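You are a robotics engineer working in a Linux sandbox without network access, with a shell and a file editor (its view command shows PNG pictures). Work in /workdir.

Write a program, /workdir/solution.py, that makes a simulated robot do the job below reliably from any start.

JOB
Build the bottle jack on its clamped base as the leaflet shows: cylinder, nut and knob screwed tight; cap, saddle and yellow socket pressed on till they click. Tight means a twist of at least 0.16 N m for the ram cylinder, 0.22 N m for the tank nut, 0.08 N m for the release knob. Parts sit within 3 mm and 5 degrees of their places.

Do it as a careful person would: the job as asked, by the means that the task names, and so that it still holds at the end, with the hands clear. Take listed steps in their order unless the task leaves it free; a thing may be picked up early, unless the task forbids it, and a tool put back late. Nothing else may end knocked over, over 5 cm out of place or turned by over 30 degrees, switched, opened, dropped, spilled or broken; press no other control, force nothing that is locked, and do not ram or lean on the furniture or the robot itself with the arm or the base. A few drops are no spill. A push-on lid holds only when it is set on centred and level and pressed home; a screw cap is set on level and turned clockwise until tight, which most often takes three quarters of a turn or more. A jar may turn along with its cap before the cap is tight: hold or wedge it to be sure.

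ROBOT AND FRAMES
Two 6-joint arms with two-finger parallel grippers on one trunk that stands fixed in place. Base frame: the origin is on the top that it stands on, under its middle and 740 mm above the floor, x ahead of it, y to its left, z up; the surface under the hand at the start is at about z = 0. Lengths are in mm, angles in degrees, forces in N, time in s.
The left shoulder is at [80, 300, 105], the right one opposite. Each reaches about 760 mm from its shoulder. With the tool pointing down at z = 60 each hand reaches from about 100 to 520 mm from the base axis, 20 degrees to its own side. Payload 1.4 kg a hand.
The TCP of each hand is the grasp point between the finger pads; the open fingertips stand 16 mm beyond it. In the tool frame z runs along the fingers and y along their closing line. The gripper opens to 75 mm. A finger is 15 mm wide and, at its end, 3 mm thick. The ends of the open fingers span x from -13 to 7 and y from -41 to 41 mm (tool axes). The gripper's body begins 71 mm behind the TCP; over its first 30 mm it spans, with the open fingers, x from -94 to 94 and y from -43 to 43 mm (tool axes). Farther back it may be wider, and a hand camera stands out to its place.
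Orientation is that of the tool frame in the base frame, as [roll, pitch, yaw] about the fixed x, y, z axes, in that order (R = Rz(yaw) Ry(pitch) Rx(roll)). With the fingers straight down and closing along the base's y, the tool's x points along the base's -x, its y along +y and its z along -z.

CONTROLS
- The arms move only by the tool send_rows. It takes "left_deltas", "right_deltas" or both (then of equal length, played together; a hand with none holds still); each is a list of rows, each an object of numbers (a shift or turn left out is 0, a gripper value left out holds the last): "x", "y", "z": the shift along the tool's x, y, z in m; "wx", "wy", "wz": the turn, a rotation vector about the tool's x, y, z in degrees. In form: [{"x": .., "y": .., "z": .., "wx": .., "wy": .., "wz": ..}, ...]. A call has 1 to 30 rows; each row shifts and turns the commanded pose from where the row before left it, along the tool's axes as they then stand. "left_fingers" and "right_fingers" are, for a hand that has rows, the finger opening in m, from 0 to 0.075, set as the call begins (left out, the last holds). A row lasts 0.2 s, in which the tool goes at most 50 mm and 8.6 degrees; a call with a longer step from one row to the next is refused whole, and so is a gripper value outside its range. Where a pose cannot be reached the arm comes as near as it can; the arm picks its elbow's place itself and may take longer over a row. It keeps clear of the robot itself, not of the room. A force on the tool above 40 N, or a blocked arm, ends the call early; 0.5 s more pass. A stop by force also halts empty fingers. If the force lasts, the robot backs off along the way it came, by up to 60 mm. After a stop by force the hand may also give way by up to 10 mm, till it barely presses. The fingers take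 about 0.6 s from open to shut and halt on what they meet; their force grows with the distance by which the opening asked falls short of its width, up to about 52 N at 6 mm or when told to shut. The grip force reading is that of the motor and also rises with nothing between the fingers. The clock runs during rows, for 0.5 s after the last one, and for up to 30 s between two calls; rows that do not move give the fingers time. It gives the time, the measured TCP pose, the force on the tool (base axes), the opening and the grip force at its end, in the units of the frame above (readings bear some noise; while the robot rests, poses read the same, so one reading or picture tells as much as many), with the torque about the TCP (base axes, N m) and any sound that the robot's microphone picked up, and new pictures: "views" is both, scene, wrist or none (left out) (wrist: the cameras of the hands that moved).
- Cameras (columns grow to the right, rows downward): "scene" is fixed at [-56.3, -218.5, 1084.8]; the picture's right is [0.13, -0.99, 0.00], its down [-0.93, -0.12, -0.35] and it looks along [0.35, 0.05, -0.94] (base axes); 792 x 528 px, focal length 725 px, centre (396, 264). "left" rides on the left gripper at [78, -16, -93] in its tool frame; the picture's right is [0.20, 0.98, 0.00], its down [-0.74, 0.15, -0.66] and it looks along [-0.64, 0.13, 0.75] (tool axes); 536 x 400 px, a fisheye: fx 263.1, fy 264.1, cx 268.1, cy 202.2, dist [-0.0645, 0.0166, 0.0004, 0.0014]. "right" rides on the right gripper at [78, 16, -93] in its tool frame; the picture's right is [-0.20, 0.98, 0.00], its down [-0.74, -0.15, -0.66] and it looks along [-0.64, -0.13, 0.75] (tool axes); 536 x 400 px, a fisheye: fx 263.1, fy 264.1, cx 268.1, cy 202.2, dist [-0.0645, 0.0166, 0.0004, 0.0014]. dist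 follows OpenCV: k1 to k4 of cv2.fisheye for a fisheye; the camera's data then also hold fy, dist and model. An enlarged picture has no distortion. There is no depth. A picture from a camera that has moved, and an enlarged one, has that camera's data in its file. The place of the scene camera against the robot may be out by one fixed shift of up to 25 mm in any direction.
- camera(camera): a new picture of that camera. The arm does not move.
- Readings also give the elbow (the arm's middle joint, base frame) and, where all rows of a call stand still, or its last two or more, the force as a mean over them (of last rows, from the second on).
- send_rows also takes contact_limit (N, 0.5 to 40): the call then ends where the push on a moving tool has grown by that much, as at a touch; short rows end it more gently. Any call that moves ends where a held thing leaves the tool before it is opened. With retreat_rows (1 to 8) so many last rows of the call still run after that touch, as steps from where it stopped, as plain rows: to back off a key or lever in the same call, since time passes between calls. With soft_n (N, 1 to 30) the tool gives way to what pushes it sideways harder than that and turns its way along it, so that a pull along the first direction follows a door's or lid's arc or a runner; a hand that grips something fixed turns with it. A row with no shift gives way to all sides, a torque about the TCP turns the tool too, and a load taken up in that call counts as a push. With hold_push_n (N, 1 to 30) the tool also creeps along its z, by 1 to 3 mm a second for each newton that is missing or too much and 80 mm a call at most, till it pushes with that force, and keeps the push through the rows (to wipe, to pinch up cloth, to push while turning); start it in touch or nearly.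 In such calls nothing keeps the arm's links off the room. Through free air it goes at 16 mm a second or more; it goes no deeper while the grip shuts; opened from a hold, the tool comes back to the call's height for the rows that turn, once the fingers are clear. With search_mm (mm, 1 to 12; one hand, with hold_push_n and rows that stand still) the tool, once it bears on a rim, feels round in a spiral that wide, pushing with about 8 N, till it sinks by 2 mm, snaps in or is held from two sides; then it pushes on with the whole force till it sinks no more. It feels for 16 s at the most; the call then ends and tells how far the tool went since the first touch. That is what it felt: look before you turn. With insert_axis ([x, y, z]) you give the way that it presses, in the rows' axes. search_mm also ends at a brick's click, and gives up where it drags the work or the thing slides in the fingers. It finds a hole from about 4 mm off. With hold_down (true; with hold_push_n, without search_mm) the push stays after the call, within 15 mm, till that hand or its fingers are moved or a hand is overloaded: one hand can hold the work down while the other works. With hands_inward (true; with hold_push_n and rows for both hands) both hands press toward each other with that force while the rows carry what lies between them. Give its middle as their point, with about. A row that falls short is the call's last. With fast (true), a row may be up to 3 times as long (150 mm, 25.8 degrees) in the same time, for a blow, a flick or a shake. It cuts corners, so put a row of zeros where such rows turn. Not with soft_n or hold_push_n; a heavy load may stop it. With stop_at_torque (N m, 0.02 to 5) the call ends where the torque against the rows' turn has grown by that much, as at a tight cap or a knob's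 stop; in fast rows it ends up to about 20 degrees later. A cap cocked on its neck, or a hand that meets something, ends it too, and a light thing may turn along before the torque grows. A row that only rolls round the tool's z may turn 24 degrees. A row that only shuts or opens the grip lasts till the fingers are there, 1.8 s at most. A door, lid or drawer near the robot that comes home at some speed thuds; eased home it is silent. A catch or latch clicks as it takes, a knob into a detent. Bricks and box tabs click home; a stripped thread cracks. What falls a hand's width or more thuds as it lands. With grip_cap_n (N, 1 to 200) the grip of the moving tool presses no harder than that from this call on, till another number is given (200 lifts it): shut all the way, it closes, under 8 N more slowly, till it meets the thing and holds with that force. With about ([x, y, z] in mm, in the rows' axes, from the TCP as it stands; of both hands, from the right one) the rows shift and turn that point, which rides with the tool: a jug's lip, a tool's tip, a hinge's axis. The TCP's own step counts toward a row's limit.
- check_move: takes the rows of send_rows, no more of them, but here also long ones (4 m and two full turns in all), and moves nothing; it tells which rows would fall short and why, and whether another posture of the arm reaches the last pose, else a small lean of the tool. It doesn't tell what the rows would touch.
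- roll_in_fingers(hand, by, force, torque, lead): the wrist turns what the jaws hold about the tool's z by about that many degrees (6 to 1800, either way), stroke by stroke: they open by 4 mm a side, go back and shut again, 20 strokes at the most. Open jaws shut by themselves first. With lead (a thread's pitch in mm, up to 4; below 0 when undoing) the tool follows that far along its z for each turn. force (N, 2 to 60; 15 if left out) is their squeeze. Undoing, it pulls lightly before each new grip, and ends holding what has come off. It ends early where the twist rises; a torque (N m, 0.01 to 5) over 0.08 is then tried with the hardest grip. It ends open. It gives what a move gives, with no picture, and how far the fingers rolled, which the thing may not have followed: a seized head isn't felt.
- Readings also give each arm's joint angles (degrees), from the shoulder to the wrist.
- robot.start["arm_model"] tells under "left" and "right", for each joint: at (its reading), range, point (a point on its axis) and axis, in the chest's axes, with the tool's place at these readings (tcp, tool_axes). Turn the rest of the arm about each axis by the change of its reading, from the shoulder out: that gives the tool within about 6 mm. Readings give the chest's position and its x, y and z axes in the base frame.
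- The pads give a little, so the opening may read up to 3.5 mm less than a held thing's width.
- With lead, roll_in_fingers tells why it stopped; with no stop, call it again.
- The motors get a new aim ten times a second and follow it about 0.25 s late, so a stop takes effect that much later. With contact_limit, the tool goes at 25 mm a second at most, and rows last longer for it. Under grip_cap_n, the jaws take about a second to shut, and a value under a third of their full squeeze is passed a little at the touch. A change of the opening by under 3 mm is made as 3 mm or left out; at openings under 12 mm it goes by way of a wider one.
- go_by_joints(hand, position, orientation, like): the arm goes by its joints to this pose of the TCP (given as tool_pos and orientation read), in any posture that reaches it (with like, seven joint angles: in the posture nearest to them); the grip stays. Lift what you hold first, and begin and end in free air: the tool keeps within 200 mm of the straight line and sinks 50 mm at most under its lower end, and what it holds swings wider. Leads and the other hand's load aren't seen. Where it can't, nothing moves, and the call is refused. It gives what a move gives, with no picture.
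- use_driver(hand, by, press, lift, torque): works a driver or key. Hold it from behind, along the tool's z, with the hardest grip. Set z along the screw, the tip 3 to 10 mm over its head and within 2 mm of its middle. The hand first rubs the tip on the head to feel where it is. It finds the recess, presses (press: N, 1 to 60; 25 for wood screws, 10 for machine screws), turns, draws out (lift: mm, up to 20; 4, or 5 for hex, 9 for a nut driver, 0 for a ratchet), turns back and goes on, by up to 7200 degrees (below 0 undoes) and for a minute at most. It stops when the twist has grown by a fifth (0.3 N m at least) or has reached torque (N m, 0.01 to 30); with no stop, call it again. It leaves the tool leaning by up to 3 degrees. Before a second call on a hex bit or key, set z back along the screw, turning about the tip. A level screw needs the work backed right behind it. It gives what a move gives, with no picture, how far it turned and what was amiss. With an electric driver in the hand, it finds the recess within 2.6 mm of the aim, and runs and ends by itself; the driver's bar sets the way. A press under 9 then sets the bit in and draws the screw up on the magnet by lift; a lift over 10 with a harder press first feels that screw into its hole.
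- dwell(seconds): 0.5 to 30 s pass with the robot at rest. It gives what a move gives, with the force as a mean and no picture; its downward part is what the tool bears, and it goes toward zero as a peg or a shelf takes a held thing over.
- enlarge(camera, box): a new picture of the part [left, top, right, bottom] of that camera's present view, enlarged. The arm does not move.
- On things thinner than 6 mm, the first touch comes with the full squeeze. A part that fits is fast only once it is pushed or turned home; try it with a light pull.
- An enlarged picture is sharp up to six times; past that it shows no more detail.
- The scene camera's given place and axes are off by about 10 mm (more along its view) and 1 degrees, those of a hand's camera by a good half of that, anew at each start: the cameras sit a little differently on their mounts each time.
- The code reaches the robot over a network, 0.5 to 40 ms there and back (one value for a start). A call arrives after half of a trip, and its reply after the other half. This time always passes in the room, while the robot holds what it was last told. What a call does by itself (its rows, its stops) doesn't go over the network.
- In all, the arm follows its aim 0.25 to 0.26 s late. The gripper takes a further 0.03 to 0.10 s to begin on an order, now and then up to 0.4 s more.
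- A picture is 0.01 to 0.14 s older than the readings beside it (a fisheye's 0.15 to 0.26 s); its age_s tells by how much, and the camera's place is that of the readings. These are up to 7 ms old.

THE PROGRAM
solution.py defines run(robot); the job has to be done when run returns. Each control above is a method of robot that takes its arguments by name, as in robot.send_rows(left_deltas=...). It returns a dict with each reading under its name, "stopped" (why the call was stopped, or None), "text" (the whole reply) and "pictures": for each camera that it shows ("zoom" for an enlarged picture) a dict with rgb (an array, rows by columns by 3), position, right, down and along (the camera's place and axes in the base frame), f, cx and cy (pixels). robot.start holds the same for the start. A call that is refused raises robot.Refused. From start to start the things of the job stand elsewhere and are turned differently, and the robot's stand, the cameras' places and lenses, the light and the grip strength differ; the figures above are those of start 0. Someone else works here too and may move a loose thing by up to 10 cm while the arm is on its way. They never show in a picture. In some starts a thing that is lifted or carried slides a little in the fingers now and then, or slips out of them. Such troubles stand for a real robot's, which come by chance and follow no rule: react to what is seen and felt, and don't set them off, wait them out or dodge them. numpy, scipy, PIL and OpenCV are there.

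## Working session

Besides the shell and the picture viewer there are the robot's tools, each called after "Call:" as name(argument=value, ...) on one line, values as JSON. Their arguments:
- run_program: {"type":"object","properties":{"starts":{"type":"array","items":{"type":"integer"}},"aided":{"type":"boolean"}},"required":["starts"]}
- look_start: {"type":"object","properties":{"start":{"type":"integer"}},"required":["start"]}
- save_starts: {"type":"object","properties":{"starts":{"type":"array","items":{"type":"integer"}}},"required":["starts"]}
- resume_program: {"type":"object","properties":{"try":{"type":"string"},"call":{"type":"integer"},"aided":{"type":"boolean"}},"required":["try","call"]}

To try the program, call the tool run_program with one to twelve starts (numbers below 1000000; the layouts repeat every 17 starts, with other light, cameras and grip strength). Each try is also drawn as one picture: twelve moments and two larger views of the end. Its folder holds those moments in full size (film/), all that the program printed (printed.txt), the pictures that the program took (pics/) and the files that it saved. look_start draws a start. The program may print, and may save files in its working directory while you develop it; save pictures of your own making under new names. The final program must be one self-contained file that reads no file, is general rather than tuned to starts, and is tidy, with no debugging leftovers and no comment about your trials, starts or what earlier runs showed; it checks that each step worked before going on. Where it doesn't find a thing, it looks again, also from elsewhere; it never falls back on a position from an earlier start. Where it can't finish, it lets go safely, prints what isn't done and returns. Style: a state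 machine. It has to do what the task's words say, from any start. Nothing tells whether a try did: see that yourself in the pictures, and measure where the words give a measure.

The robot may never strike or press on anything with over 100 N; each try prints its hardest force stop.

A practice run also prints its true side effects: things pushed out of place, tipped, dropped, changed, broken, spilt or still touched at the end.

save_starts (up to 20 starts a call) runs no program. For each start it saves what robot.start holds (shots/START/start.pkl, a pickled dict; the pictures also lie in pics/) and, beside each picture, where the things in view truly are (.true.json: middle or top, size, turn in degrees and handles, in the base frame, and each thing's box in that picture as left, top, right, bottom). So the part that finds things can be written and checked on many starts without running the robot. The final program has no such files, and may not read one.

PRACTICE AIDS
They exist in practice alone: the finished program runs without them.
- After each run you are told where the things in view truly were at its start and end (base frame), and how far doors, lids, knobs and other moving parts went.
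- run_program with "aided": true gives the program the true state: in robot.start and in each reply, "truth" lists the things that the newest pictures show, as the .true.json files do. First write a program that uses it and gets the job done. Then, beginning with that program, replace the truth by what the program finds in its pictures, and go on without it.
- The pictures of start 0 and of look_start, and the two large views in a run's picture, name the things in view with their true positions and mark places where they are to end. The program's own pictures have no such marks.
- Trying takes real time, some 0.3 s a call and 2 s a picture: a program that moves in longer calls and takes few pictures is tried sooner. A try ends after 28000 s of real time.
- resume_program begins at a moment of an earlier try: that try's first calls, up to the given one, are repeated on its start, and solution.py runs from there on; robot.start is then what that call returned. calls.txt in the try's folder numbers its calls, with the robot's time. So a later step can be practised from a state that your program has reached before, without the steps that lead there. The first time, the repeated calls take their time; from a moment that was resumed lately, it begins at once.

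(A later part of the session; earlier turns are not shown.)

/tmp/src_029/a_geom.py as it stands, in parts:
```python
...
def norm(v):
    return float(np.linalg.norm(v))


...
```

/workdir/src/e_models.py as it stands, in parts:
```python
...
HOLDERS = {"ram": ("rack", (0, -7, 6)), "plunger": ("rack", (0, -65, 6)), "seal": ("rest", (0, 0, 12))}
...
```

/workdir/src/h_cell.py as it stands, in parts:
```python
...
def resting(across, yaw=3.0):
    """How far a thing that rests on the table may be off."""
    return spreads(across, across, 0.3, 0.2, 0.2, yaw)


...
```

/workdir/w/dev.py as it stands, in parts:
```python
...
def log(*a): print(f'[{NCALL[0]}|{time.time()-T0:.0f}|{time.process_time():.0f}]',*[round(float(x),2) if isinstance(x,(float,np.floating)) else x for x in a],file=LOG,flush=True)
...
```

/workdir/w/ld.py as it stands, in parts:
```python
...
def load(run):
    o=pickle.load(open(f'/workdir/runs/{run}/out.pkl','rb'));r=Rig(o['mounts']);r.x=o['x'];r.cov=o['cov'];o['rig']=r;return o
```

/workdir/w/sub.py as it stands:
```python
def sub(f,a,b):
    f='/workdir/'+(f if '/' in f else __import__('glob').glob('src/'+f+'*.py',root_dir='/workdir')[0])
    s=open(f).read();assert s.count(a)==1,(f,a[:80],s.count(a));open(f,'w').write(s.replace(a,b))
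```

Call:
run_program(starts=[188,189,190,191,192,193,194,195,196,197,198,199])

```text
start 188: the program ran to its end; ended at 1556 s after 995 calls; force stops 0; side effects: none; picture: runs/038_start188/film.png
truly, at the start (base frame, mm): tank seal middle [230.0, 37.0, 14.0], turned -122.0 degrees; jack ram middle [705.0, 211.0, 77.0], turned -139.0 degrees; oil tank middle [490.0, 21.0, 50.0], turned 25.0 degrees; pump plunger middle [667.0, 255.0, 36.0], turned -139.0 degrees; overload valve cap middle [220.0, -17.0, 8.0], turned -124.0 degrees; release knob middle [342.0, 276.0, 17.0], turned -96.0 degrees; ram cylinder middle [477.0, 397.0, 56.0], turned 12.0 degrees; tank nut middle [456.0, 270.0, 12.0], turned -17.0 degrees; handle socket middle [370.0, 372.0, 16.0], turned -13.0 degrees; leaflet middle [457.0, -236.0, 133.0], turned -136.0 degrees; valve stand middle [375.0, -21.0, 11.0], turned -135.0 degrees; seal rest middle [230.0, 37.0, 6.0], turned -122.0 degrees; tube rack middle [709.0, 206.0, 13.0], turned -139.0 degrees
truly, at the end (base frame, mm): tank seal middle [502.0, 185.0, 20.0], turned 30.0 degrees; jack ram middle [502.0, 185.0, 89.0], turned -136.0 degrees; oil tank middle [503.0, 186.0, 72.0], turned 42.0 degrees; pump plunger middle [436.0, 121.0, 54.0], turned -165.0 degrees; overload valve cap middle [491.0, 126.0, 32.0], turned 75.0 degrees; release knob middle [438.0, 178.0, 39.0], turned -109.0 degrees; ram cylinder middle [502.0, 185.0, 74.0], turned 29.0 degrees; tank nut middle [502.0, 185.0, 133.0], turned -35.0 degrees; jack saddle middle [502.0, 185.0, 160.0], turned -60.0 degrees; handle socket middle [440.0, 117.0, 90.0], turned -135.0 degrees
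take: the socket is not where it was
The jack is built.

start 189: the program ran to its end; ended at 1418 s after 872 calls; force stops 0; side effects: none; picture: runs/038_start189/film.png
truly, at the start (base frame, mm): tank seal middle [327.0, -514.0, 14.0], turned -126.0 degrees; jack ram middle [404.0, -8.0, 77.0], turned -83.0 degrees; oil tank middle [140.0, -20.0, 50.0], turned -29.0 degrees; pump plunger middle [347.0, -15.0, 36.0], turned -83.0 degrees; overload valve cap middle [273.0, -151.0, 8.0], turned -21.0 degrees; release knob middle [233.0, -250.0, 17.0], turned 106.0 degrees; ram cylinder middle [409.0, 101.0, 56.0], turned 14.0 degrees; tank nut middle [331.0, 147.0, 12.0], turned 109.0 degrees; jack saddle middle [120.0, -479.0, 8.0], turned 13.0 degrees; handle socket middle [304.0, -382.0, 16.0], turned 128.0 degrees; valve stand middle [430.0, -400.0, 11.0], turned -90.0 degrees; leaflet middle [591.0, -453.0, 133.0], turned -93.0 degrees; seal rest middle [327.0, -514.0, 6.0], turned -126.0 degrees; tube rack middle [411.0, -7.0, 13.0], turned -83.0 degrees
truly, at the end (base frame, mm): tank seal middle [374.0, -164.0, 20.0], turned 1.0 degrees; jack ram middle [374.0, -164.0, 89.0], turned -90.0 degrees; oil tank middle [375.0, -164.0, 72.0], turned -88.0 degrees; pump plunger middle [372.0, -256.0, 54.0], turned -120.0 degrees; overload valve cap middle [408.0, -214.0, 32.0], turned -3.0 degrees; release knob middle [334.0, -214.0, 39.0], turned 166.0 degrees; ram cylinder middle [374.0, -164.0, 74.0], turned 15.0 degrees; tank nut middle [374.0, -164.0, 133.0], turned 129.0 degrees; jack saddle middle [374.0, -164.0, 160.0], turned 163.0 degrees; handle socket middle [379.0, -256.0, 90.0], turned -90.0 degrees; seal rest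 middle [327.0, -514.0, 6.0], turned -126.0 degrees; valve stand middle [430.0, -400.0, 11.0], turned -90.0 degrees
The jack is built.

start 190: the program ran to its end; ended at 1515 s after 967 calls; force stops 0; side effects: none; picture: runs/038_start190/film.png
truly, at the start (base frame, mm): tank seal middle [209.0, -428.0, 14.0], turned -124.0 degrees; jack ram middle [387.0, 88.0, 77.0], turned -91.0 degrees; oil tank middle [301.0, 1.0, 50.0], turned 170.0 degrees; pump plunger middle [329.0, 89.0, 36.0], turned -91.0 degrees; overload valve cap middle [257.0, -355.0, 8.0], turned 101.0 degrees; release knob middle [354.0, -286.0, 17.0], turned 87.0 degrees; ram cylinder middle [277.0, -180.0, 56.0], turned -13.0 degrees; tank nut middle [625.0, 129.0, 12.0], turned 20.0 degrees; jack saddle middle [492.0, -68.0, 8.0], turned -70.0 degrees; handle socket middle [220.0, -274.0, 16.0], turned -16.0 degrees; valve stand middle [430.0, -300.0, 11.0], turned -90.0 degrees; tube rack middle [394.0, 87.0, 13.0], turned -91.0 degrees; leaflet middle [614.0, -405.0, 133.0], turned -85.0 degrees; seal rest middle [209.0, -428.0, 6.0], turned -124.0 degrees
truly, at the end (base frame, mm): tank seal middle [374.0, -64.0, 20.0], turned 30.0 degrees; jack ram middle [374.0, -64.0, 89.0], turned -105.0 degrees; oil tank middle [374.0, -64.0, 72.0], turned 157.0 degrees; pump plunger middle [372.0, -156.0, 54.0], turned -120.0 degrees; overload valve cap middle [408.0, -114.0, 32.0], turned 148.0 degrees; release knob middle [334.0, -114.0, 39.0], turned 134.0 degrees; tank nut middle [374.0, -64.0, 133.0], turned -20.0 degrees; jack saddle middle [374.0, -64.0, 160.0], turned -114.0 degrees; handle socket middle [380.0, -156.0, 90.0], turned -90.0 degrees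; seal rest middle [209.0, -428.0, 6.0], turned -124.0 degrees
carry: stopped in row 5 (right hand): the held thing left the tool; the commanded pose is now the measured one
The jack is built.

start 191: the program ran to its end; ended at 204 s after 139 calls; force stops 0; side effects: none; picture: runs/038_start191/film.png
truly, at the start (base frame, mm): tank seal middle [169.0, -168.0, 14.0], turned -93.0 degrees; jack ram middle [399.0, 313.0, 77.0], turned -91.0 degrees; oil tank middle [161.0, 176.0, 50.0], turned -74.0 degrees; pump plunger middle [341.0, 314.0, 36.0], turned -91.0 degrees; overload valve cap middle [476.0, 182.0, 8.0], turned 10.0 degrees; release knob middle [519.0, -110.0, 17.0], turned 119.0 degrees; ram cylinder middle [169.0, 437.0, 56.0], turned 34.0 degrees; tank nut middle [244.0, 327.0, 12.0], turned 95.0 degrees; jack saddle middle [264.0, -317.0, 8.0], turned 95.0 degrees; handle socket middle [305.0, -93.0, 16.0], turned 53.0 degrees; tube rack middle [406.0, 313.0, 13.0], turned -91.0 degrees; valve stand middle [430.0, -100.0, 11.0], turned -90.0 degrees; leaflet middle [659.0, -187.0, 133.0], turned -88.0 degrees; seal rest middle [169.0, -168.0, 6.0], turned -93.0 degrees
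truly, at the end (base frame, mm): jack ram middle [399.0, 313.0, 77.0], turned -91.0 degrees; oil tank middle [161.0, 176.0, 50.0], turned -74.0 degrees; pump plunger middle [341.0, 314.0, 36.0], turned -91.0 degrees; overload valve cap middle [476.0, 182.0, 8.0], turned 10.0 degrees; release knob middle [519.0, -110.0, 17.0], turned 119.0 degrees; ram cylinder middle [169.0, 437.0, 56.0], turned 34.0 degrees; tank nut middle [244.0, 327.0, 12.0], turned 95.0 degrees; jack saddle middle [264.0, -317.0, 8.0], turned 95.0 degrees; tube rack middle [406.0, 313.0, 13.0], turned -91.0 degrees; seal rest middle [169.0, -168.0, 6.0], turned -93.0 degrees
Not done: knob, cap, seal, cylinder, ram, tank, nut, saddle, plunger, socket

start 192: the program ran to its end; ended at 1588 s after 979 calls; force stops 0; side effects: none; picture: runs/038_start192/film.png
truly, at the start (base frame, mm): tank seal middle [364.0, -352.0, 14.0], turned -59.0 degrees; jack ram middle [353.0, 250.0, 77.0], turned -119.0 degrees; oil tank middle [297.0, 393.0, 50.0], turned -1.0 degrees; pump plunger middle [303.0, 278.0, 36.0], turned -119.0 degrees; overload valve cap middle [443.0, -42.0, 8.0], turned -165.0 degrees; release knob middle [520.0, -167.0, 17.0], turned -141.0 degrees; ram cylinder middle [332.0, -125.0, 56.0], turned 90.0 degrees; tank nut middle [248.0, 67.0, 12.0], turned 152.0 degrees; jack saddle middle [266.0, -14.0, 8.0], turned 71.0 degrees; handle socket middle [157.0, -188.0, 16.0], turned 109.0 degrees; tube rack middle [359.0, 246.0, 13.0], turned -119.0 degrees; seal rest middle [364.0, -352.0, 6.0], turned -59.0 degrees; valve stand middle [430.0, -200.0, 11.0], turned -90.0 degrees; leaflet middle [661.0, -202.0, 133.0], turned -92.0 degrees
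truly, at the end (base frame, mm): jack ram middle [374.0, 36.0, 89.0], turned -151.0 degrees; oil tank middle [375.0, 36.0, 72.0], turned -61.0 degrees; pump plunger middle [372.0, -56.0, 54.0], turned -165.0 degrees; overload valve cap middle [408.0, -14.0, 32.0], turned -75.0 degrees; release knob middle [334.0, -14.0, 39.0], turned -155.0 degrees; tank nut middle [374.0, 36.0, 133.0], turned -170.0 degrees; jack saddle middle [374.0, 36.0, 160.0], turned 56.0 degrees; handle socket middle [379.0, -56.0, 90.0], turned -90.0 degrees; seal rest middle [364.0, -352.0, 6.0], turned -59.0 degrees; tube rack middle [359.0, 246.0, 13.0], turned -119.0 degrees
carry: stopped in row 6 (left hand): the held thing left the tool; the commanded pose is now the measured one
The jack is built.

start 193: the program ran to its end; ended at 1552 s after 976 calls; force stops 0; side effects: none; picture: runs/038_start193/film.png
truly, at the start (base frame, mm): tank seal middle [278.0, -222.0, 14.0], turned -68.0 degrees; jack ram middle [283.0, 209.0, 77.0], turned -90.0 degrees; oil tank middle [481.0, 207.0, 50.0], turned 62.0 degrees; pump plunger middle [225.0, 209.0, 36.0], turned -90.0 degrees; overload valve cap middle [326.0, -237.0, 11.0], turned 71.0 degrees; release knob middle [272.0, -57.0, 17.0], turned 75.0 degrees; ram cylinder middle [310.0, 372.0, 56.0], turned 106.0 degrees; tank nut middle [535.0, 337.0, 12.0], turned 135.0 degrees; jack saddle middle [512.0, 99.0, 8.0], turned 45.0 degrees; handle socket middle [174.0, 4.0, 16.0], turned -172.0 degrees; tube rack middle [290.0, 209.0, 13.0], turned -90.0 degrees; seal rest middle [278.0, -222.0, 6.0], turned -68.0 degrees; valve stand middle [430.0, -150.0, 11.0], turned -90.0 degrees; leaflet middle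 [599.0, -186.0, 133.0], turned -95.0 degrees
truly, at the end (base frame, mm): jack ram middle [374.0, 86.0, 89.0], turned -104.0 degrees; oil tank middle [374.0, 87.0, 72.0], turned 47.0 degrees; pump plunger middle [372.0, -6.0, 54.0], turned -120.0 degrees; overload valve cap middle [408.0, 36.0, 32.0], turned 156.0 degrees; release knob middle [334.0, 36.0, 39.0], turned 74.0 degrees; ram cylinder middle [374.0, 86.0, 74.0], turned 76.0 degrees; tank nut middle [374.0, 86.0, 133.0], turned 130.0 degrees; jack saddle middle [374.0, 86.0, 160.0], turned 60.0 degrees; handle socket middle [380.0, -6.0, 90.0], turned -90.0 degrees; seal rest middle [277.0, -222.0, 6.0], turned -69.0 degrees; tube rack middle [289.0, 209.0, 13.0], turned -90.0 degrees
The jack is built.

start 194: the program ran to its end; ended at 1478 s after 890 calls; force stops 0; side effects: none; picture: runs/038_start194/film.png
truly, at the start (base frame, mm): tank seal middle [248.0, -266.0, 14.0], turned -71.0 degrees; jack ram middle [398.0, 215.0, 77.0], turned -106.0 degrees; oil tank middle [264.0, 346.0, 50.0], turned -97.0 degrees; pump plunger middle [342.0, 231.0, 36.0], turned -106.0 degrees; overload valve cap middle [138.0, -107.0, 8.0], turned 178.0 degrees; release knob middle [140.0, -55.0, 17.0], turned 75.0 degrees; ram cylinder middle [445.0, 31.0, 56.0], turned -154.0 degrees; tank nut middle [210.0, 183.0, 12.0], turned -89.0 degrees; jack saddle middle [305.0, -145.0, 8.0], turned -178.0 degrees; handle socket middle [20.0, -138.0, 16.0], turned -17.0 degrees; tube rack middle [405.0, 213.0, 13.0], turned -106.0 degrees; leaflet middle [534.0, -219.0, 133.0], turned -91.0 degrees; valve stand middle [380.0, -150.0, 11.0], turned -90.0 degrees; seal rest middle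 [248.0, -266.0, 6.0], turned -71.0 degrees
truly, at the end (base frame, mm): jack ram middle [324.0, 86.0, 89.0], turned -135.0 degrees; oil tank middle [325.0, 86.0, 72.0], turned 157.0 degrees; pump plunger middle [322.0, -6.0, 54.0], turned -135.0 degrees; overload valve cap middle [358.0, 36.0, 32.0], turned -138.0 degrees; ram cylinder middle [324.0, 86.0, 74.0], turned -138.0 degrees; handle socket middle [329.0, -6.0, 90.0], turned -90.0 degrees; seal rest middle [248.0, -266.0, 6.0], turned -71.0 degrees
The jack is built.

start 195: the program ran to its end; ended at 1499 s after 915 calls; force stops 0; side effects: none; picture: runs/038_start195/film.png
truly, at the start (base frame, mm): tank seal middle [243.0, -230.0, 14.0], turned -126.0 degrees; jack ram middle [406.0, 132.0, 77.0], turned -94.0 degrees; oil tank middle [333.0, 353.0, 50.0], turned -5.0 degrees; pump plunger middle [348.0, 135.0, 36.0], turned -94.0 degrees; overload valve cap middle [421.0, -114.0, 8.0], turned -178.0 degrees; release knob middle [245.0, 41.0, 9.0], turned -109.0 degrees; ram cylinder middle [440.0, 304.0, 56.0], turned 49.0 degrees; tank nut middle [153.0, 125.0, 12.0], turned 98.0 degrees; jack saddle middle [166.0, -38.0, 8.0], turned -58.0 degrees; handle socket middle [145.0, -100.0, 16.0], turned 67.0 degrees; valve stand middle [380.0, -200.0, 11.0], turned -90.0 degrees; leaflet middle [575.0, -297.0, 133.0], turned -94.0 degrees; tube rack middle [413.0, 131.0, 13.0], turned -94.0 degrees; seal rest middle [243.0, -230.0, 6.0], turned -126.0 degrees
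truly, at the end (base frame, mm): tank seal middle [325.0, 36.0, 20.0], turned -150.0 degrees; jack ram middle [324.0, 36.0, 89.0], turned -105.0 degrees; oil tank middle [325.0, 36.0, 72.0], turned -66.0 degrees; pump plunger middle [322.0, -56.0, 54.0], turned -105.0 degrees; overload valve cap middle [358.0, -14.0, 32.0], turned -162.0 degrees; release knob middle [284.0, -14.0, 39.0], turned 117.0 degrees; ram cylinder middle [324.0, 36.0, 74.0], turned 22.0 degrees; tank nut middle [324.0, 36.0, 133.0], turned 175.0 degrees; jack saddle middle [324.0, 36.0, 160.0], turned -28.0 degrees; handle socket middle [328.0, -57.0, 90.0], turned -90.0 degrees; seal rest middle [243.0, -230.0, 6.0], turned -126.0 degrees
The jack is built.

start 196: the program ran to its end; ended at 1483 s after 927 calls; force stops 0; side effects: none; picture: runs/038_start196/film.png
truly, at the start (base frame, mm): tank seal middle [161.0, -93.0, 14.0], turned -105.0 degrees; jack ram middle [372.0, 432.0, 77.0], turned -105.0 degrees; oil tank middle [368.0, 593.0, 50.0], turned 179.0 degrees; pump plunger middle [316.0, 447.0, 36.0], turned -105.0 degrees; overload valve cap middle [324.0, -54.0, 8.0], turned 33.0 degrees; release knob middle [164.0, 88.0, 17.0], turned 28.0 degrees; ram cylinder middle [535.0, 213.0, 56.0], turned -154.0 degrees; tank nut middle [526.0, 304.0, 12.0], turned 122.0 degrees; jack saddle middle [337.0, 44.0, 8.0], turned 3.0 degrees; handle socket middle [325.0, -228.0, 16.0], turned -116.0 degrees; leaflet middle [592.0, -185.0, 133.0], turned -94.0 degrees; tube rack middle [379.0, 430.0, 13.0], turned -105.0 degrees; valve stand middle [430.0, 0.0, 11.0], turned -90.0 degrees; seal rest middle [161.0, -93.0, 6.0], turned -105.0 degrees
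truly, at the end (base frame, mm): tank seal middle [374.0, 236.0, 20.0], turned -29.0 degrees; jack ram middle [374.0, 236.0, 89.0], turned -134.0 degrees; oil tank middle [375.0, 236.0, 72.0], turned 116.0 degrees; pump plunger middle [372.0, 144.0, 54.0], turned -162.0 degrees; overload valve cap middle [408.0, 186.0, 32.0], turned 166.0 degrees; release knob middle [334.0, 186.0, 39.0], turned 135.0 degrees; ram cylinder middle [374.0, 236.0, 74.0], turned -125.0 degrees; tank nut middle [374.0, 236.0, 133.0], turned 161.0 degrees; jack saddle middle [374.0, 236.0, 160.0], turned 33.0 degrees; handle socket middle [379.0, 144.0, 90.0], turned -90.0 degrees; tube rack middle [379.0, 430.0, 13.0], turned -105.0 degrees
take: stopped in row 6 (left hand): the held thing left the tool; the commanded pose is now the measured one
The jack is built.

start 197: the program ran to its end; ended at 1592 s after 960 calls; force stops 0; side effects: none; picture: runs/038_start197/film.png
truly, at the start (base frame, mm): tank seal middle [238.0, -100.0, 14.0], turned -102.0 degrees; jack ram middle [359.0, 374.0, 77.0], turned -79.0 degrees; oil tank middle [508.0, 558.0, 50.0], turned -13.0 degrees; pump plunger middle [302.0, 363.0, 36.0], turned -79.0 degrees; overload valve cap middle [495.0, -42.0, 8.0], turned -68.0 degrees; release knob middle [271.0, 171.0, 17.0], turned -144.0 degrees; ram cylinder middle [207.0, 524.0, 56.0], turned 140.0 degrees; tank nut middle [173.0, 301.0, 12.0], turned -80.0 degrees; jack saddle middle [150.0, -11.0, 8.0], turned -149.0 degrees; handle socket middle [90.0, 128.0, 16.0], turned 96.0 degrees; tube rack middle [366.0, 375.0, 13.0], turned -79.0 degrees; seal rest middle [238.0, -100.0, 6.0], turned -102.0 degrees; valve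 stand middle [430.0, 0.0, 11.0], turned -90.0 degrees; leaflet middle [640.0, -80.0, 133.0], turned -85.0 degrees
truly, at the end (base frame, mm): tank seal middle [375.0, 236.0, 20.0], turned -15.0 degrees; jack ram middle [374.0, 236.0, 89.0], turned -104.0 degrees; oil tank middle [375.0, 236.0, 72.0], turned -57.0 degrees; pump plunger middle [372.0, 144.0, 54.0], turned -120.0 degrees; overload valve cap middle [408.0, 186.0, 32.0], turned -51.0 degrees; release knob middle [334.0, 186.0, 39.0], turned -128.0 degrees; ram cylinder middle [374.0, 236.0, 74.0], turned 95.0 degrees; jack saddle middle [374.0, 236.0, 160.0], turned -72.0 degrees; handle socket middle [379.0, 144.0, 90.0], turned -90.0 degrees; tube rack middle [366.0, 375.0, 13.0], turned -79.0 degrees
The jack is built.

start 198: the program ran to its end; ended at 1651 s after 999 calls; force stops 0; side effects: none; picture: runs/038_start198/film.png
truly, at the start (base frame, mm): tank seal middle [305.0, -400.0, 14.0], turned -97.0 degrees; jack ram middle [397.0, 150.0, 77.0], turned -96.0 degrees; oil tank middle [164.0, 151.0, 50.0], turned -14.0 degrees; pump plunger middle [339.0, 156.0, 36.0], turned -96.0 degrees; overload valve cap middle [272.0, -52.0, 8.0], turned 97.0 degrees; release knob middle [338.0, -286.0, 17.0], turned 34.0 degrees; ram cylinder middle [210.0, -63.0, 56.0], turned -19.0 degrees; tank nut middle [212.0, 64.0, 12.0], turned -157.0 degrees; jack saddle middle [331.0, -218.0, 8.0], turned 114.0 degrees; handle socket middle [485.0, 13.0, 16.0], turned -52.0 degrees; valve stand middle [430.0, -250.0, 11.0], turned -90.0 degrees; tube rack middle [404.0, 149.0, 13.0], turned -96.0 degrees; seal rest middle [305.0, -400.0, 6.0], turned -97.0 degrees;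 leaflet middle [608.0, -281.0, 133.0], turned -97.0 degrees
truly, at the end (base frame, mm): jack ram middle [374.0, -14.0, 89.0], turned -120.0 degrees; oil tank middle [375.0, -14.0, 72.0], turned -45.0 degrees; pump plunger middle [372.0, -106.0, 54.0], turned -120.0 degrees; overload valve cap middle [408.0, -64.0, 32.0], turned 157.0 degrees; release knob middle [334.0, -64.0, 39.0], turned 80.0 degrees; tank nut middle [374.0, -14.0, 133.0], turned -155.0 degrees; jack saddle middle [374.0, -14.0, 160.0], turned 130.0 degrees; handle socket middle [380.0, -106.0, 90.0], turned -90.0 degrees; seal rest middle [305.0, -400.0, 6.0], turned -97.0 degrees
The jack is built.

start 199: the program ran to its end; ended at 1481 s after 938 calls; force stops 0; side effects: none; picture: runs/038_start199/film.png
truly, at the start (base frame, mm): tank seal middle [277.0, -324.0, 14.0], turned -86.0 degrees; jack ram middle [282.0, 139.0, 77.0], turned -73.0 degrees; oil tank middle [184.0, -58.0, 50.0], turned -169.0 degrees; pump plunger middle [226.0, 122.0, 36.0], turned -73.0 degrees; overload valve cap middle [440.0, -374.0, 8.0], turned 158.0 degrees; release knob middle [406.0, -420.0, 17.0], turned -67.0 degrees; ram cylinder middle [403.0, 20.0, 56.0], turned -36.0 degrees; tank nut middle [509.0, 217.0, 12.0], turned 94.0 degrees; jack saddle middle [247.0, -237.0, 8.0], turned -118.0 degrees; handle socket middle [477.0, -69.0, 16.0], turned -112.0 degrees; valve stand middle [380.0, -300.0, 11.0], turned -90.0 degrees; seal rest middle [277.0, -324.0, 6.0], turned -86.0 degrees; tube rack middle [288.0, 142.0, 13.0], turned -73.0 degrees; leaflet middle [593.0, -401.0, 133.0], turned -86.0 degrees
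truly, at the end (base frame, mm): tank seal middle [325.0, -64.0, 20.0], turned -15.0 degrees; jack ram middle [324.0, -64.0, 89.0], turned -90.0 degrees; oil tank middle [324.0, -65.0, 72.0], turned -153.0 degrees; pump plunger middle [322.0, -156.0, 54.0], turned -105.0 degrees; overload valve cap middle [358.0, -114.0, 32.0], turned -96.0 degrees; release knob middle [284.0, -114.0, 39.0], turned -5.0 degrees; ram cylinder middle [324.0, -64.0, 74.0], turned -5.0 degrees; tank nut middle [324.0, -64.0, 133.0], turned 41.0 degrees; jack saddle middle [324.0, -64.0, 160.0], turned -132.0 degrees; handle socket middle [329.0, -156.0, 90.0], turned -90.0 degrees; seal rest middle [277.0, -324.0, 6.0], turned -86.0 degrees; valve stand middle [380.0, -300.0, 11.0], turned -90.0 degrees
The jack is built.
```

```bash
cd /workdir; grep -v "   >" runs/038_start191/log.txt | sed 's/np.float64//g; s/np.int64//g' | cut -c1-190 | sed -n 15,110p
```

```text
[25|50|6] jack left 0.8 1.0 [-0.7  -0.5   0.32  0.03  0.01 -0.2 ]
[30|58|6] fingers right 24.9 0.91 [-8.19  1.89 -6.16  0.04 -0.13  0.21]
[31|61|7] jack right 0.8 0.96 [19.63 -4.56 -1.03 -0.16  1.53  0.99]
[35|68|7] fingers right 74.5 0.93 [-0.01  0.15 -0.4   0.08  0.03  0.08]
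[36|70|8] jack right 0.8 1.0 [ 1.11 -1.57 -1.88  0.18  0.26  0.18]
[38|74|8] jack right 0.76 0.98 [ 2.01 -4.07  0.05  0.52  0.24 -0.24]
[40|78|8] jack right 0.73 0.99 [-0.38  0.59  0.14 -0.3  -0.05 -0.12]
[42|82|9] jack right 0.77 1.0 [ 2.    0.94 -0.07 -0.18  0.22  0.1 ]
[42|82|9] STATE survey None
[44|85|9] wide scene
[44|90|10] leaflet 0.95 0.52 0.29 [ 642.82 -188.79    0.89]
[44|90|10] found leaflet [ 643.49 -189.62    0.  ] -88.67
[45|94|11] examine scene rack [397.64 309.27  -1.92] [(0.83, 0.68, 0.78, 0), (0.55, 0.66, 0.76, 0), (0.55, 0.64, 0.76, 0)]
[45|95|11] found rack [396.54 310.38   0.  ] -91.03
[46|101|12] sight scene ram 0.71 0.06 0.54 [-0.15  0.27  0.09  0.02 -0.    0.01] 0.37
[46|101|12] found ram [389.44 310.72   6.  ] -91.03
[47|104|13] sight scene plunger 0.23 -0.21 0.57 [-2.83 -3.2  -0.2   0.01 -0.03 -0.  ] 0.09
[49|129|18] examine scene knob [ 507.98 -113.88   -0.56] [(0.66, 0.91, 0.86, 0), (0.37, 0.87, 0.83, 68), (0.4, 0.79, 1.0, 68), (0.36, 0.81, 1.0, 68), (0.36, 0.8, 1.0, 68)]
[49|130|18] found knob [ 507.62 -113.38    0.  ] 0.05
[51|134|18] wide left
[52|140|20] examine left rest [426.79 -91.44  -1.94] [(0.36, 0.64, 1.0, 0), (0.24, 0.74, 1.0, 0), (0.19, 0.65, 1.0, 0), (0.16, 0.63, 1.0, 0), (0.09, 0.56, 1.0, 0)]
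[53|147|21] examine left stand [ 417.09 -103.21    0.07] [(0.81, 0.82, 1.0, 0), (0.3, 0.66, 1.0, 0), (0.23, 0.65, 1.0, 0), (0.21, 0.51, 1.0, 0), (0.16, 0.57, 1.0, 0)]
[53|147|21] found stand [ 417.13 -103.28    0.  ] -90.49
[54|149|21] sight left plunger 0.31 0.16 0.58 [-10.88  10.24  -0.69  -0.19   0.03   0.56] 0.53
[56|159|23] examine left nut [233.78 325.73  -0.41] [(0.74, 0.88, 1.0, 0), (0.52, 0.85, 1.0, 0), (0.38, 0.71, 1.0, 180), (0.28, 0.77, 1.0, 115), (0.25, 0.77, 1.0, 115)]
[56|159|23] found nut [233.76 325.59   0.  ] 64.72
[57|166|25] examine left cylinder [477.23 290.6   16.03] [(0.19, 0.45, 0.86, 90), (0.17, 0.44, 0.84, 90), (0.18, -0.03, 0.93, 0)]
[58|170|25] examine left cylinder [283.92 356.39  16.11] [(0.15, 0.26, 0.55, 90), (0.14, 0.27, 0.75, 90), (0.17, 0.18, 0.74, 90), (0.17, 0.15, 0.53, 90)]
[59|176|27] examine left saddle [454.37 172.29  14.34] [(0.26, 0.6, 0.88, 90), (0.22, 0.6, 0.88, 90), (0.22, 0.6, 0.89, 90), (0.2, 0.6, 0.89, 90), (0.28, 0.41, 1.0, 90)]
[60|182|28] examine left cap [465.56 178.7   -0.58] [(0.81, 0.94, 1.0, 0), (0.6, 0.94, 1.0, 180), (0.44, 0.94, 1.0, 90), (0.41, 0.95, 1.0, 90), (0.32, 0.87, 1.0, 90)]
[60|182|28] found cap [465.13 178.76   0.  ] -0.0
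[63|188|28] wide right
[64|191|30] examine right rest [ 158.22 -170.71   -2.45] [(0.76, 0.83, 0.91, 0), (0.26, 0.66, 0.95, 0), (0.18, 0.6, 0.96, 0), (0.13, 0.67, 0.94, 0), (0.16, 0.6, 0.94, 0)]
[64|191|30] found rest [ 157.2  -170.45    0.  ] 86.56
[65|193|30] sight right plunger 0.74 0.18 0.5 [-2.2  -6.5  -3.42 -0.21  0.11 -0.12] 0.5
[65|193|30] found plunger [326.18 300.59   6.  ] -91.03
[66|194|30] sight right seal 0.93 0.04 0.93 [ 0.87 -0.08 -1.32 -0.24  0.17 -0.06] 0.4
[66|194|30] found seal [ 157.51 -170.39   12.  ] 86.56
[67|196|31] examine right tank [152.7  173.94  -5.31] [(0.94, 0.67, 0.63, 0), (0.41, 0.66, 0.82, 90), (0.41, 0.66, 0.82, 90)]
[68|199|31] examine right socket [294.08 -96.43  -2.74] [(0.68, 0.95, 1.0, 0), (0.37, 0.76, 1.0, 0), (0.33, 0.77, 1.0, 90), (0.16, 0.68, 1.0, 90)]
[68|199|31] found socket [291.86 -96.73   0.  ] 52.72
[69|202|33] examine right saddle [ 252.06 -320.97   -0.98] [(0.82, 0.95, 1.0, 0), (0.72, 0.94, 1.0, 180), (0.44, 0.93, 1.0, 90), (0.42, 0.92, 1.0, 90), (0.41, 0.93, 1.0, 90)]
[69|202|33] found saddle [ 251.38 -320.43    0.  ] 0.14
[71|206|33] examine right tank [151.8  175.88  -0.35] [(0.95, 0.95, 1.0, 0)]
[71|207|33] locate tank right [(1.52, [152.0, 176.0, 0.0], 0)]
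[73|212|34] examine right tank [149.06 174.5   -1.17] [(0.95, 0.92, 1.0, 0), (0.24, 0.7, 1.0, 90), (0.24, 0.71, 1.0, 90)]
[73|214|35] locate tank right [(1.5, [150.0, 174.0, 0.0], 0), (0.43, [92.0, 215.0, 28.0], 90)]
[76|220|35] wide left
[77|223|36] examine left cylinder [158.32 437.04  -1.36] [(0.79, 0.63, 0.85, 0), (0.34, 0.48, 0.63, 90), (0.36, 0.41, 0.68, 90)]
[77|223|36] found cylinder [158.4 436.2   0. ] -1.73
[77|223|36] STATE next_part None
[77|223|36] SNAPSHOT knob 77
[77|223|36] STATE locate knob
[78|226|36] gone cylinder
[78|226|36] STATE seek knob
[79|227|36] wide scene
[82|233|37] wide right
[83|236|38] examine right cylinder [159.7  438.88  -0.76] [(0.82, 0.79, 1.0, 1), (0.35, 0.56, 1.0, 90), (0.37, 0.58, 1.0, 89)]
[83|236|38] found cylinder [160.04 438.25   0.  ] -0.18
[83|236|38] STATE locate knob
[84|237|38] gone cylinder
[84|237|38] STATE seek knob
[85|238|39] wide scene
[87|241|39] wide right
[88|243|40] examine right cylinder [158.65 438.98  -0.55] [(0.82, 0.79, 1.0, 1)]
[88|243|40] found cylinder [158.91 438.52   0.  ] -0.09
[88|243|41] STATE locate knob
[89|245|41] gone cylinder
[89|245|41] STATE seek knob
[90|246|41] wide scene
[92|248|41] wide right
[93|250|42] examine right cylinder [158.54 439.25  -0.52] [(0.82, 0.78, 1.0, 1), (0.38, 0.57, 1.0, 90), (0.34, 0.57, 1.0, 90)]
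[93|250|42] found cylinder [158.79 438.81   0.  ] -0.08
[93|250|42] STATE locate knob
[94|252|43] gone cylinder
[94|252|43] STATE seek knob
[95|253|43] wide scene
[97|255|43] wide right
[98|258|44] examine right cylinder [158.76 438.82  -0.32] [(0.82, 0.79, 1.0, 1), (0.36, 0.56, 1.0, 90), (0.34, 0.55, 1.0, 90)]
[98|258|44] found cylinder [158.91 438.55   0.  ] -0.08
[98|258|44] STATE locate knob
[99|259|44] gone cylinder
[99|259|44] STATE seek knob
[100|260|44] wide scene
[102|263|45] wide right
[103|265|46] examine right cylinder [158.78 438.84  -0.36] [(0.83, 0.8, 0.99, 1)]
[103|265|46] found cylinder [158.95 438.54   0.  ] 0.01
[103|265|46] STATE locate knob
[104|266|46] gone cylinder
[104|266|46] STATE seek knob
[105|267|46] wide scene
[107|269|46] wide right
[108|272|47] examine right cylinder [158.73 438.72  -0.39] [(0.82, 0.78, 0.99, 1), (0.38, 0.56, 1.0, 90), (0.36, 0.56, 1.0, 90)]
[108|272|47] found cylinder [158.91 438.39   0.  ] -0.01
[108|272|47] STATE locate knob
[109|273|48] gone cylinder
```

```bash
cd /workdir; ls runs/038_start191/pics | sed -n 48,56p; w/sum 038 "SETBACK|gone|BUG|perch" | grep -v "gone cylinder"; grep -h purchase runs/038_start*/log.txt | awk '{if ($3-$4<4) print}'
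```

```text
059_zoom.png
060_zoom.json
060_zoom.png
061_zoom.json
061_zoom.png
063_zoom.json
063_zoom.png
065_zoom.json
065_zoom.png
== 038_start188 [995|1433|95] END ['knob
926 SETBACK take the socket is not where it was
== 038_start189 [872|1328|105] END ['kno
== 038_start190 [967|1427|100] END ['kno
907 SETBACK carry stopped in row 5 (right hand): the held thing left the tool; the commanded pose is now the measured one
== 038_start191 [139|315|59] END []
== 038_start192 [979|1459|111] END ['kno
795 SETBACK carry stopped in row 6 (left hand): the held thing left the tool; the commanded pose is now the measured one
== 038_start193 [976|1430|101] END ['kno
== 038_start194 [890|1358|102] END ['kno
== 038_start195 [915|1404|106] END ['kno
== 038_start196 [927|1389|100] END ['kno
84 SETBACK take stopped in row 6 (left hand): the held thing left the tool; the commanded pose is now the measured one
== 038_start197 [960|1453|96] END ['knob
== 038_start198 [999|1512|114] END ['kno
== 038_start199 [938|1371|90] END ['knob
```

```bash
cd /workdir; python3 - <<'EOF'
import json,glob
for f in sorted(glob.glob('runs/038_start191/pics/*.json'))[35:52]:
    d=json.load(open(f));print(f,[round(x) for x in d['position']])
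EOF
```

```text
runs/038_start191/pics/074_zoom.json [218, 216, 333]
runs/038_start191/pics/076_zoom.json [218, 216, 333]
runs/038_start191/pics/080_zoom.json [16, -136, 353]
runs/038_start191/pics/081_zoom.json [16, -136, 353]
runs/038_start191/pics/082_zoom.json [16, -136, 353]
runs/038_start191/pics/083_zoom.json [16, -136, 353]
runs/038_start191/pics/084_zoom.json [16, -136, 353]
runs/038_start191/pics/085_zoom.json [16, -136, 353]
runs/038_start191/pics/086_zoom.json [16, -136, 353]
runs/038_start191/pics/089_zoom.json [44, 104, 261]
runs/038_start191/pics/091_zoom.json [283, 96, 312]
runs/038_start191/pics/095_zoom.json [181, 219, 337]
runs/038_start191/pics/096_zoom.json [181, 219, 337]
runs/038_start191/pics/097_zoom.json [-396, 1105, 1382]
runs/038_start191/pics/098_zoom.json [-396, 1105, 1382]
runs/038_start191/pics/102_zoom.json [312, 149, 355]
runs/038_start191/pics/103_zoom.json [312, 149, 355]
```

View /workdir/runs/038_start191/pics/097_zoom.png

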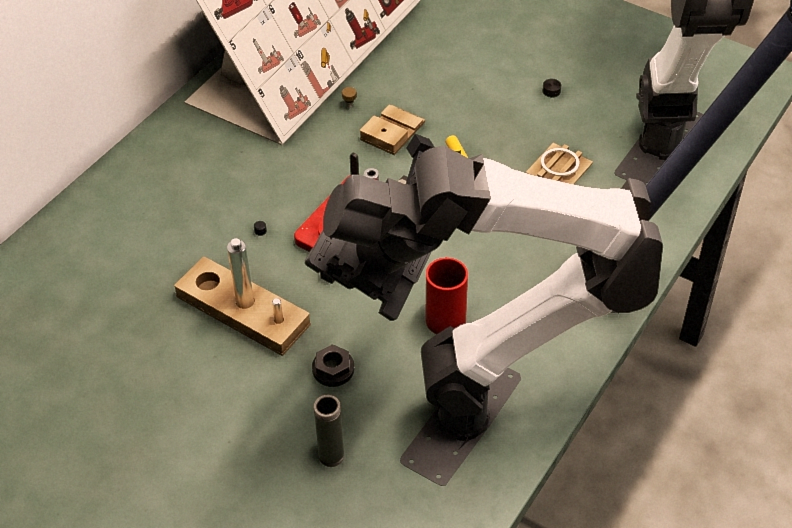

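```bash
cd /workdir/w && python3 - <<'EOF'
from sub import sub
sub('h_find','''        self.hints, self.last_seen, self.refuted = {}, {}, []
''','''        self.hints, self.last_seen, self.refuted, self.vacated = {}, {}, [], []
''')
sub('h_find','''        """Strike the loose things that a picture shows to be gone."""
        cell = self.cell
        for name in [name for name in cell.things if name not in ("jack", "leaflet", *HOLDERS, *cell.built)]:
            fit = cell.fit(picture, name, cell.things[name], resting(5))
''','''        """Strike the loose things that a picture shows to be gone, unless they have turned up at that place again before."""
        cell = self.cell
        for name in [name for name in cell.things if name not in ("jack", "leaflet", *HOLDERS, *cell.built)]:
            T = cell.things[name]
            if any(other == name and norm(T[:3, 3] - place) < 15 for other, place in self.vacated):
                continue
            fit = cell.fit(picture, name, T, resting(5))
''')
sub('h_find','''                log("gone", name)  # dev
''','''                log("gone", name)  # dev
                self.vacated.append((name, T[:3, 3]))
''')
EOF
cd ..; w/lg 038_start188 915 945 | cut -c1-170; w/lg 038_start196 70 100 | grep -v "   >" | cut -c1-170
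```

```text
915 > l 3 cap=200 fingers=0.022 1451.0 [91. -0.5 24.3] tilt [0.3 -0.5] F [0.8 -0.6 1.] L [-1.2 -0.1 -0.] Tz -0.01 w 21.8 0.1
916 > l 7 1453.0 [98. -28.9 103.5] tilt [-10. 37.1] F [2.5 -1.4 0.4] L [-2.1 0.4 1.8] Tz 0.01 w 21.8 0.1
916 STATE check plunger
917 jack left 0.69 0.66 [-0.18 0.24 -0.36 0.02 -0. -0.04]
918 sight left plunger 0.62 0.01 0.46 [0.02 -0.55 0.01 -0.22 0.15 -0.06] 0.44
918 CHECK plunger [0.02 -0.55 0.01 -0.22 0.15 -0.06]
918 STATE next_part plunger
918 SNAPSHOT socket 918
918 STATE locate socket
920 > l 10 1456.1 [-8.9 -226.2 110.9] tilt [-16.9 2.7] F [-2.3 -0.1 -1.4] L [0.1 1.4 4.5] Tz 0.0 w 21.8 0.0
921 examine left socket [365.77 384.08 -0.11] [(0.89, 0.94, 0.98, 0), (0.72, 0.75, 0.98, 0), (0.41, 0.79, 0.98, 90), (0.22, 0.7, 0.98, 90)]
921 locate socket left [(1.46, [366.0, 384.0, 0.0], 0), (1.18, [366.0, 384.0, 0.0], 0), (0.84, [354.0, 386.0, 10.0], 90), (0.58, [386.0, 390.0, 9.0], 90)]
922 > l 24 1462.3 [-35.2 -209.3 118.4] tilt [-3.2 -10.3] F [-1.6 -0.3 -1.] L [-1.1 -0.6 -0.4] Tz -0.03 w 21.8 0.0
923 examine left socket [364.77 384.36 -0.33] [(0.65, 0.95, 1.0, 0), (0.55, 0.79, 1.0, 0), (0.27, 0.79, 1.0, 90)]
923 locate socket left [(1.34, [365.0, 384.0, 0.0], 0), (1.1, [365.0, 384.0, 0.0], 0), (0.69, [354.0, 386.0, 10.0], 90), (0.65, [378.0, 388.0, 10.0], 90)]
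923 STATE plan socket
923 PLAN socket -1.46 [('left', 10, np.float64(22.0), [444.0, 131.0, 74.0], 0, 0)] False
923 STATE take socket
924 > l 3 cap=200 fingers=0.035 1466.9 [-35.3 -209.4 117.8] tilt [-3. -10.4] F [-0.5 -0.2 -0.6] L [-0.8 -0.5 0.3] Tz 0.03 w 34.7 0.0
925 > l 9 1469.2 [-37.1 -222.9 61.2] tilt [-8.4 -5.6] F [2.6 0.1 0.8] L [-1.6 -1.3 0.5] Tz 0.02 w 34.7 0.1
926 sight left socket 0.12 0.0 1.0 [-0.9 -0.42 -0.13 -0.02 0.03 2.6] 0.0
926 SETBACK take the socket is not where it was
926 STATE recover socket
927 > r 0 seconds=1 1470.8 [709.9 236.3 341.5] tilt [5.3 41.7] F [-0. -0.2 0.4] L [-0.4 -0.9 -0.] Tz -0.01 w 74.9 0.1
927 STATE locate socket
929 > l 6 1472.8 [-27.6 -216.4 116.7] tilt [-7.3 -7.7] F [0.1 0.8 -0.8] L [-0.1 -0.4 1.3] Tz 0.0 w 34.7 0.0
930 locate socket left [(0.16, [365.0, 384.0, 0.0], 0)]
931 > l 16 1477.0 [-64. -296.1 88.5] tilt [15.2 38.2] F [-0.9 -1.7 0.3] L [-0.2 -0.3 -2.] Tz -0.02 w 34.7 0.0
932 locate socket left [(0.15, [365.0, 384.0, 0.0], 0)]
932 STATE seek socket
933 wide scene
934 examine scene socket [301.12 402.55 -1.26] [(0.74, 0.91, 1.0, 0), (0.58, 0.68, 1.0, 0), (0.52, 0.76, 1.0, 90), (0.49, 0.79, 1.0, 90)]
934 found socket [299.85 401.71 0.] -4.98
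934 STATE locate socket
936 > l 9 1480.8 [-17.7 -347.3 97.6] tilt [6.8 34.9] F [1.1 3. -0.] L [-1.6 0. -0.4] Tz -0.06 w 34.7 0.0
937 examine left socket [299.14 400.56 -0.83] [(0.79, 0.87, 1.0, 0), (0.73, 0.94, 1.0, 0)]
937 locate socket left [(1.32, [299.0, 401.0, 0.0], 0), (1.3, [299.0, 401.0, 0.0], 0)]
938 > l 16 1485.2 [33.9 -313.4 108.1] tilt [-22.6 13.] F [0.1 1.5 1.5] L [0.4 -0.7 -1.2] Tz 0.03 w 34.7 0.1
939 examine left socket [300.26 403.46 -0.82] [(0.71, 0.94, 1.0, 0), (0.44, 0.83, 1.0, 0), (0.3, 0.69, 1.0, 90), (0.21, 0.67, 1.0, 90), (0.23, 0.63, 1.0, 90)]
939 locate socket left [(1.28, [300.0, 403.0, 0.0], 0), (1.22, [300.0, 403.0, 0.0], 0), (0.57, [284.0, 411.0, 10.0], 90), (0.55, [322.0, 408.0, 10.0], 90)]
939 STATE plan socket
939 PLAN socket -2.04 [('left', 30, np.float64(22.0), [444.0, 131.0, 74.0], 0, 0)] False
939 STATE take socket
940 > l 3 cap=200 fingers=0.035 1487.9 [34. -313.4 108.] tilt [-22.6 13.] F [0.2 0.8 0.4] L [0.3 -0.4 -0.7] Tz 0.04 w 34.7 0.0
941 > l 10 1490.4 [2.6 -278.3 61.7] tilt [-22.7 -17.7] F [-1.3 0.6 0.6] L [1.1 1.1 -0.5] Tz -0.02 w 34.7 0.1
942 sight left socket 0.81 0.8 1.0 [-0.85 0.77 -0.58 -0.03 0.62 0.2] 0.82
943 > l 6 1492.2 [-9.7 -286.2 39.] tilt [-22.2 -18.1] F [0. -1. 0.7] L [-0.1 -0.6 -0.1] Tz -0.01 w 34.7 0.0
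944 sight left socket 0.73 0.71 1.0 [0.18 -0.26 0.81 -0.08 -0.31 -0.08] 0.74
945 > l 7 1494.3 [-15.7 -292.5 24.7] tilt [-22.4 -18.1] F [0.2 -0.1 1.2] L [0.1 -0.3 -0.5] Tz 0.04 w 34.7 0.1
70 > r 27 149.4 [706.9 -196.1 325.6] tilt [29.9 24.5] F [0.5 0.2 -1.1] L [-0.5 0.1 0.7] Tz -0.02 w 75.0 0.0
71 > l 19 153.8 [100.7 -167.4 84.3] tilt [28.3 -20.] F [0.9 0.4 0.9] L [-0.3 -0.4 -0.3] Tz -0.01 w 75.0 0.0
72 examine left knob [166.74 87.13 0.41] [(0.66, 0.9, 1.0, 0), (0.27, 0.81, 1.0, 68), (0.26, 0.81, 1.0, 68), (0.25, 0.82, 1.0, 68), (0.26, 0.79, 1.0, 68)]
72 locate knob left [(1.22, [167.0, 87.0, 0.0], 0), (0.47, [172.0, 54.0, 3.0], 68), (0.33, [153.0, 116.0, 3.0], 68), (0.29, [152.0, 59.0, 3.0], 68)]
72 STATE plan knob
72 PLAN knob -1.08 [('left', 10, np.float64(37.0), [338.0, 184.0, 22.0], 0, np.int64(120))] False
72 STATE take knob
73 > l 3 cap=200 fingers=0.04 159.6 [101.2 -167.7 84.6] tilt [28.5 -20.1] F [-0.1 0.4 0.4] L [-0.1 0. -0.5] Tz 0.0 w 40.0 0.0
74 > l 17 163.6 [144.9 -212.7 63.5] tilt [8.8 5.1] F [0.2 -0.6 1.2] L [-0.8 1.3 -1.6] Tz -0.02 w 40.0 0.0
75 sight left knob 0.57 0.93 1.0 [1.77 -1.66 -0.27 -0.2 -0.07 -0.04] 0.94
76 > l 4 165.0 [147.5 -211.2 49.6] tilt [8.8 5.1] F [0.1 0.1 1.5] L [-0.1 0.7 -1.3] Tz -0.01 w 40.0 0.0
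77 sight left knob 0.57 0.92 1.0 [0.26 -0.28 -0.26 -0.13 -0.16 0.04] 0.94
78 > l 5 166.8 [148.5 -210.4 39.] tilt [8.9 5.2] F [-0.2 -0.2 0.7] L [0.2 -0.2 -0.8] Tz 0.02 w 40.0 0.2
79 > l 3 167.9 [150.1 -209.5 36.2] tilt [9. 5.2] F [-0.6 0. 1.2] L [-0. 0.6 -0.2] Tz -0.01 w 40.0 0.2
80 > l 3 169.0 [150. -209.5 36.2] tilt [8.9 5.2] F [0.1 -0.5 0.1] L [-0.3 1.3 0.4] Tz -0.05 w 40.0 0.1
81 > l 3 cap=35 fingers=0.0 170.9 [148.2 -210.5 35.2] tilt [8.8 5.1] F [0.1 -0.8 0.5] L [0.8 -0.5 1.3] Tz -0.02 w 22.5 30.4
82 sight left knob 0.6 0.62 0.69 [0.3 -0.05 -0.27 0.01 -0.24 0.03] 0.88
83 > l 3 172.2 [151. -208.4 -0.7] tilt [-0.3 -0.5] F [-0.9 0.8 0.1] L [0.1 -0.5 0.4] Tz 0.02 w 22.5 31.2
84 > l 6 174.6 [151.9 -207.9 20.7] tilt [-0.5 -0.6] F [0.2 -0.7 -1.2] L [-0.8 -0. -0.1] Tz 0.0 w 0.0 3.8 stopped in row 6 (left hand): the held thing left the tool; the c
84 SETBACK take stopped in row 6 (left hand): the held thing left the tool; the commanded pose is now the measured one
84 STATE recover knob
85 > r 0 seconds=1 176.1 [707. -196.1 325.9] tilt [29.9 24.5] F [0.2 -0.4 1.2] L [-0.4 0.2 0.2] Tz 0.01 w 75.0 0.1
86 > l 3 cap=200 fingers=0.04 177.4 [148.9 -210.1 56.7] tilt [8.9 5.1] F [-0.1 0.2 -0.1] L [0.1 0.1 0.] Tz 0.0 w 40.0 0.0
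86 STATE locate knob
87 STATE seek knob
88 wide scene
89 > l 21 182.8 [-238.3 -204.7 331.] tilt [-32.4 23.3] F [0.1 0.4 -1.] L [0. -0.9 0.4] Tz 0.01 w 40.0 0.0
90 > r 19 187.2 [241.8 -174. 257.7] tilt [-28.4 -11.2] F [0.2 -0.4 0.8] L [-0.1 1.7 -0.9] Tz 0.03 w 75.0 0.0
91 wide right
92 examine right knob [165.12 90.1 -0.18] [(0.71, 0.88, 1.0, 0), (0.33, 0.91, 1.0, 180), (0.25, 0.67, 1.0, 68), (0.22, 0.68, 1.0, 68), (0.2, 0.56, 1.0, 68)]
92 found knob [165.13 90.05 0.] -0.08
92 STATE locate knob
94 > r 14 192.1 [163.8 -212.9 98.9] tilt [-15.1 5.8] F [-0.1 -1.1 -0.] L [0.5 -0.7 -2.9] Tz 0.0 w 75.0 0.0
95 examine right knob [166.11 89.95 -0.21] [(0.66, 0.93, 1.0, 0), (0.35, 0.82, 1.0, 68), (0.3, 0.82, 1.0, 68), (0.3, 0.71, 1.0, 68), (0.23, 0.8, 1.0, 68)]
95 locate knob right [(1.22, [166.0, 90.0, 0.0], 0), (0.79, [196.0, 104.0, 3.0], 68), (0.75, [190.0, 112.0, 3.0], 68), (0.72, [182.0, 116.0, 3.0], 68)]
96 > r 14 196.7 [160.7 -169.1 83.5] tilt [-16.6 -30.6] F [-3.1 -3.4 -1.2] L [1. -0.1 -0.6] Tz -0.01 w 75.0 0.0
97 examine right knob [165.05 88.92 -0.56] [(0.67, 0.94, 1.0, 0), (0.3, 0.81, 1.0, 68), (0.33, 0.75, 1.0, 68), (0.26, 0.81, 1.0, 68), (0.29, 0.73, 1.0, 68)]
97 locate knob right [(1.22, [165.0, 88.0, 0.0], 0), (0.51, [162.0, 125.0, 3.0], 68), (0.49, [183.0, 115.0, 3.0], 68), (0.49, [190.0, 112.0, 3.0], 68)]
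97 STATE plan knob
97 PLAN knob -1.29 [('left', 10, np.float64(37.0), [338.0, 184.0, 22.0], 0, np.int64(120))] False
97 STATE take knob
98 > r 30 206.7 [707.2 -196. 324.7] tilt [30. 24.5] F [0. 0.1 -1.1] L [-1.2 -0.1 1.5] Tz -0.04 w 75.0 0.1
99 > r 1 207.5 [707.3 -196.1 324.7] tilt [30. 24.4] F [0.1 -0.3 -0.5] L [-1.3 -0.1 1.5] Tz 0.0 w 75.0 0.1
100 > l 3 cap=200 fingers=0.04 208.6 [-238.3 -204.7 331.4] tilt [-32.5 23.4] F [0.1 -0. -0.3] L [-0.1 -0.5 -0.1] Tz -0.01 w 40.0 0.1
```

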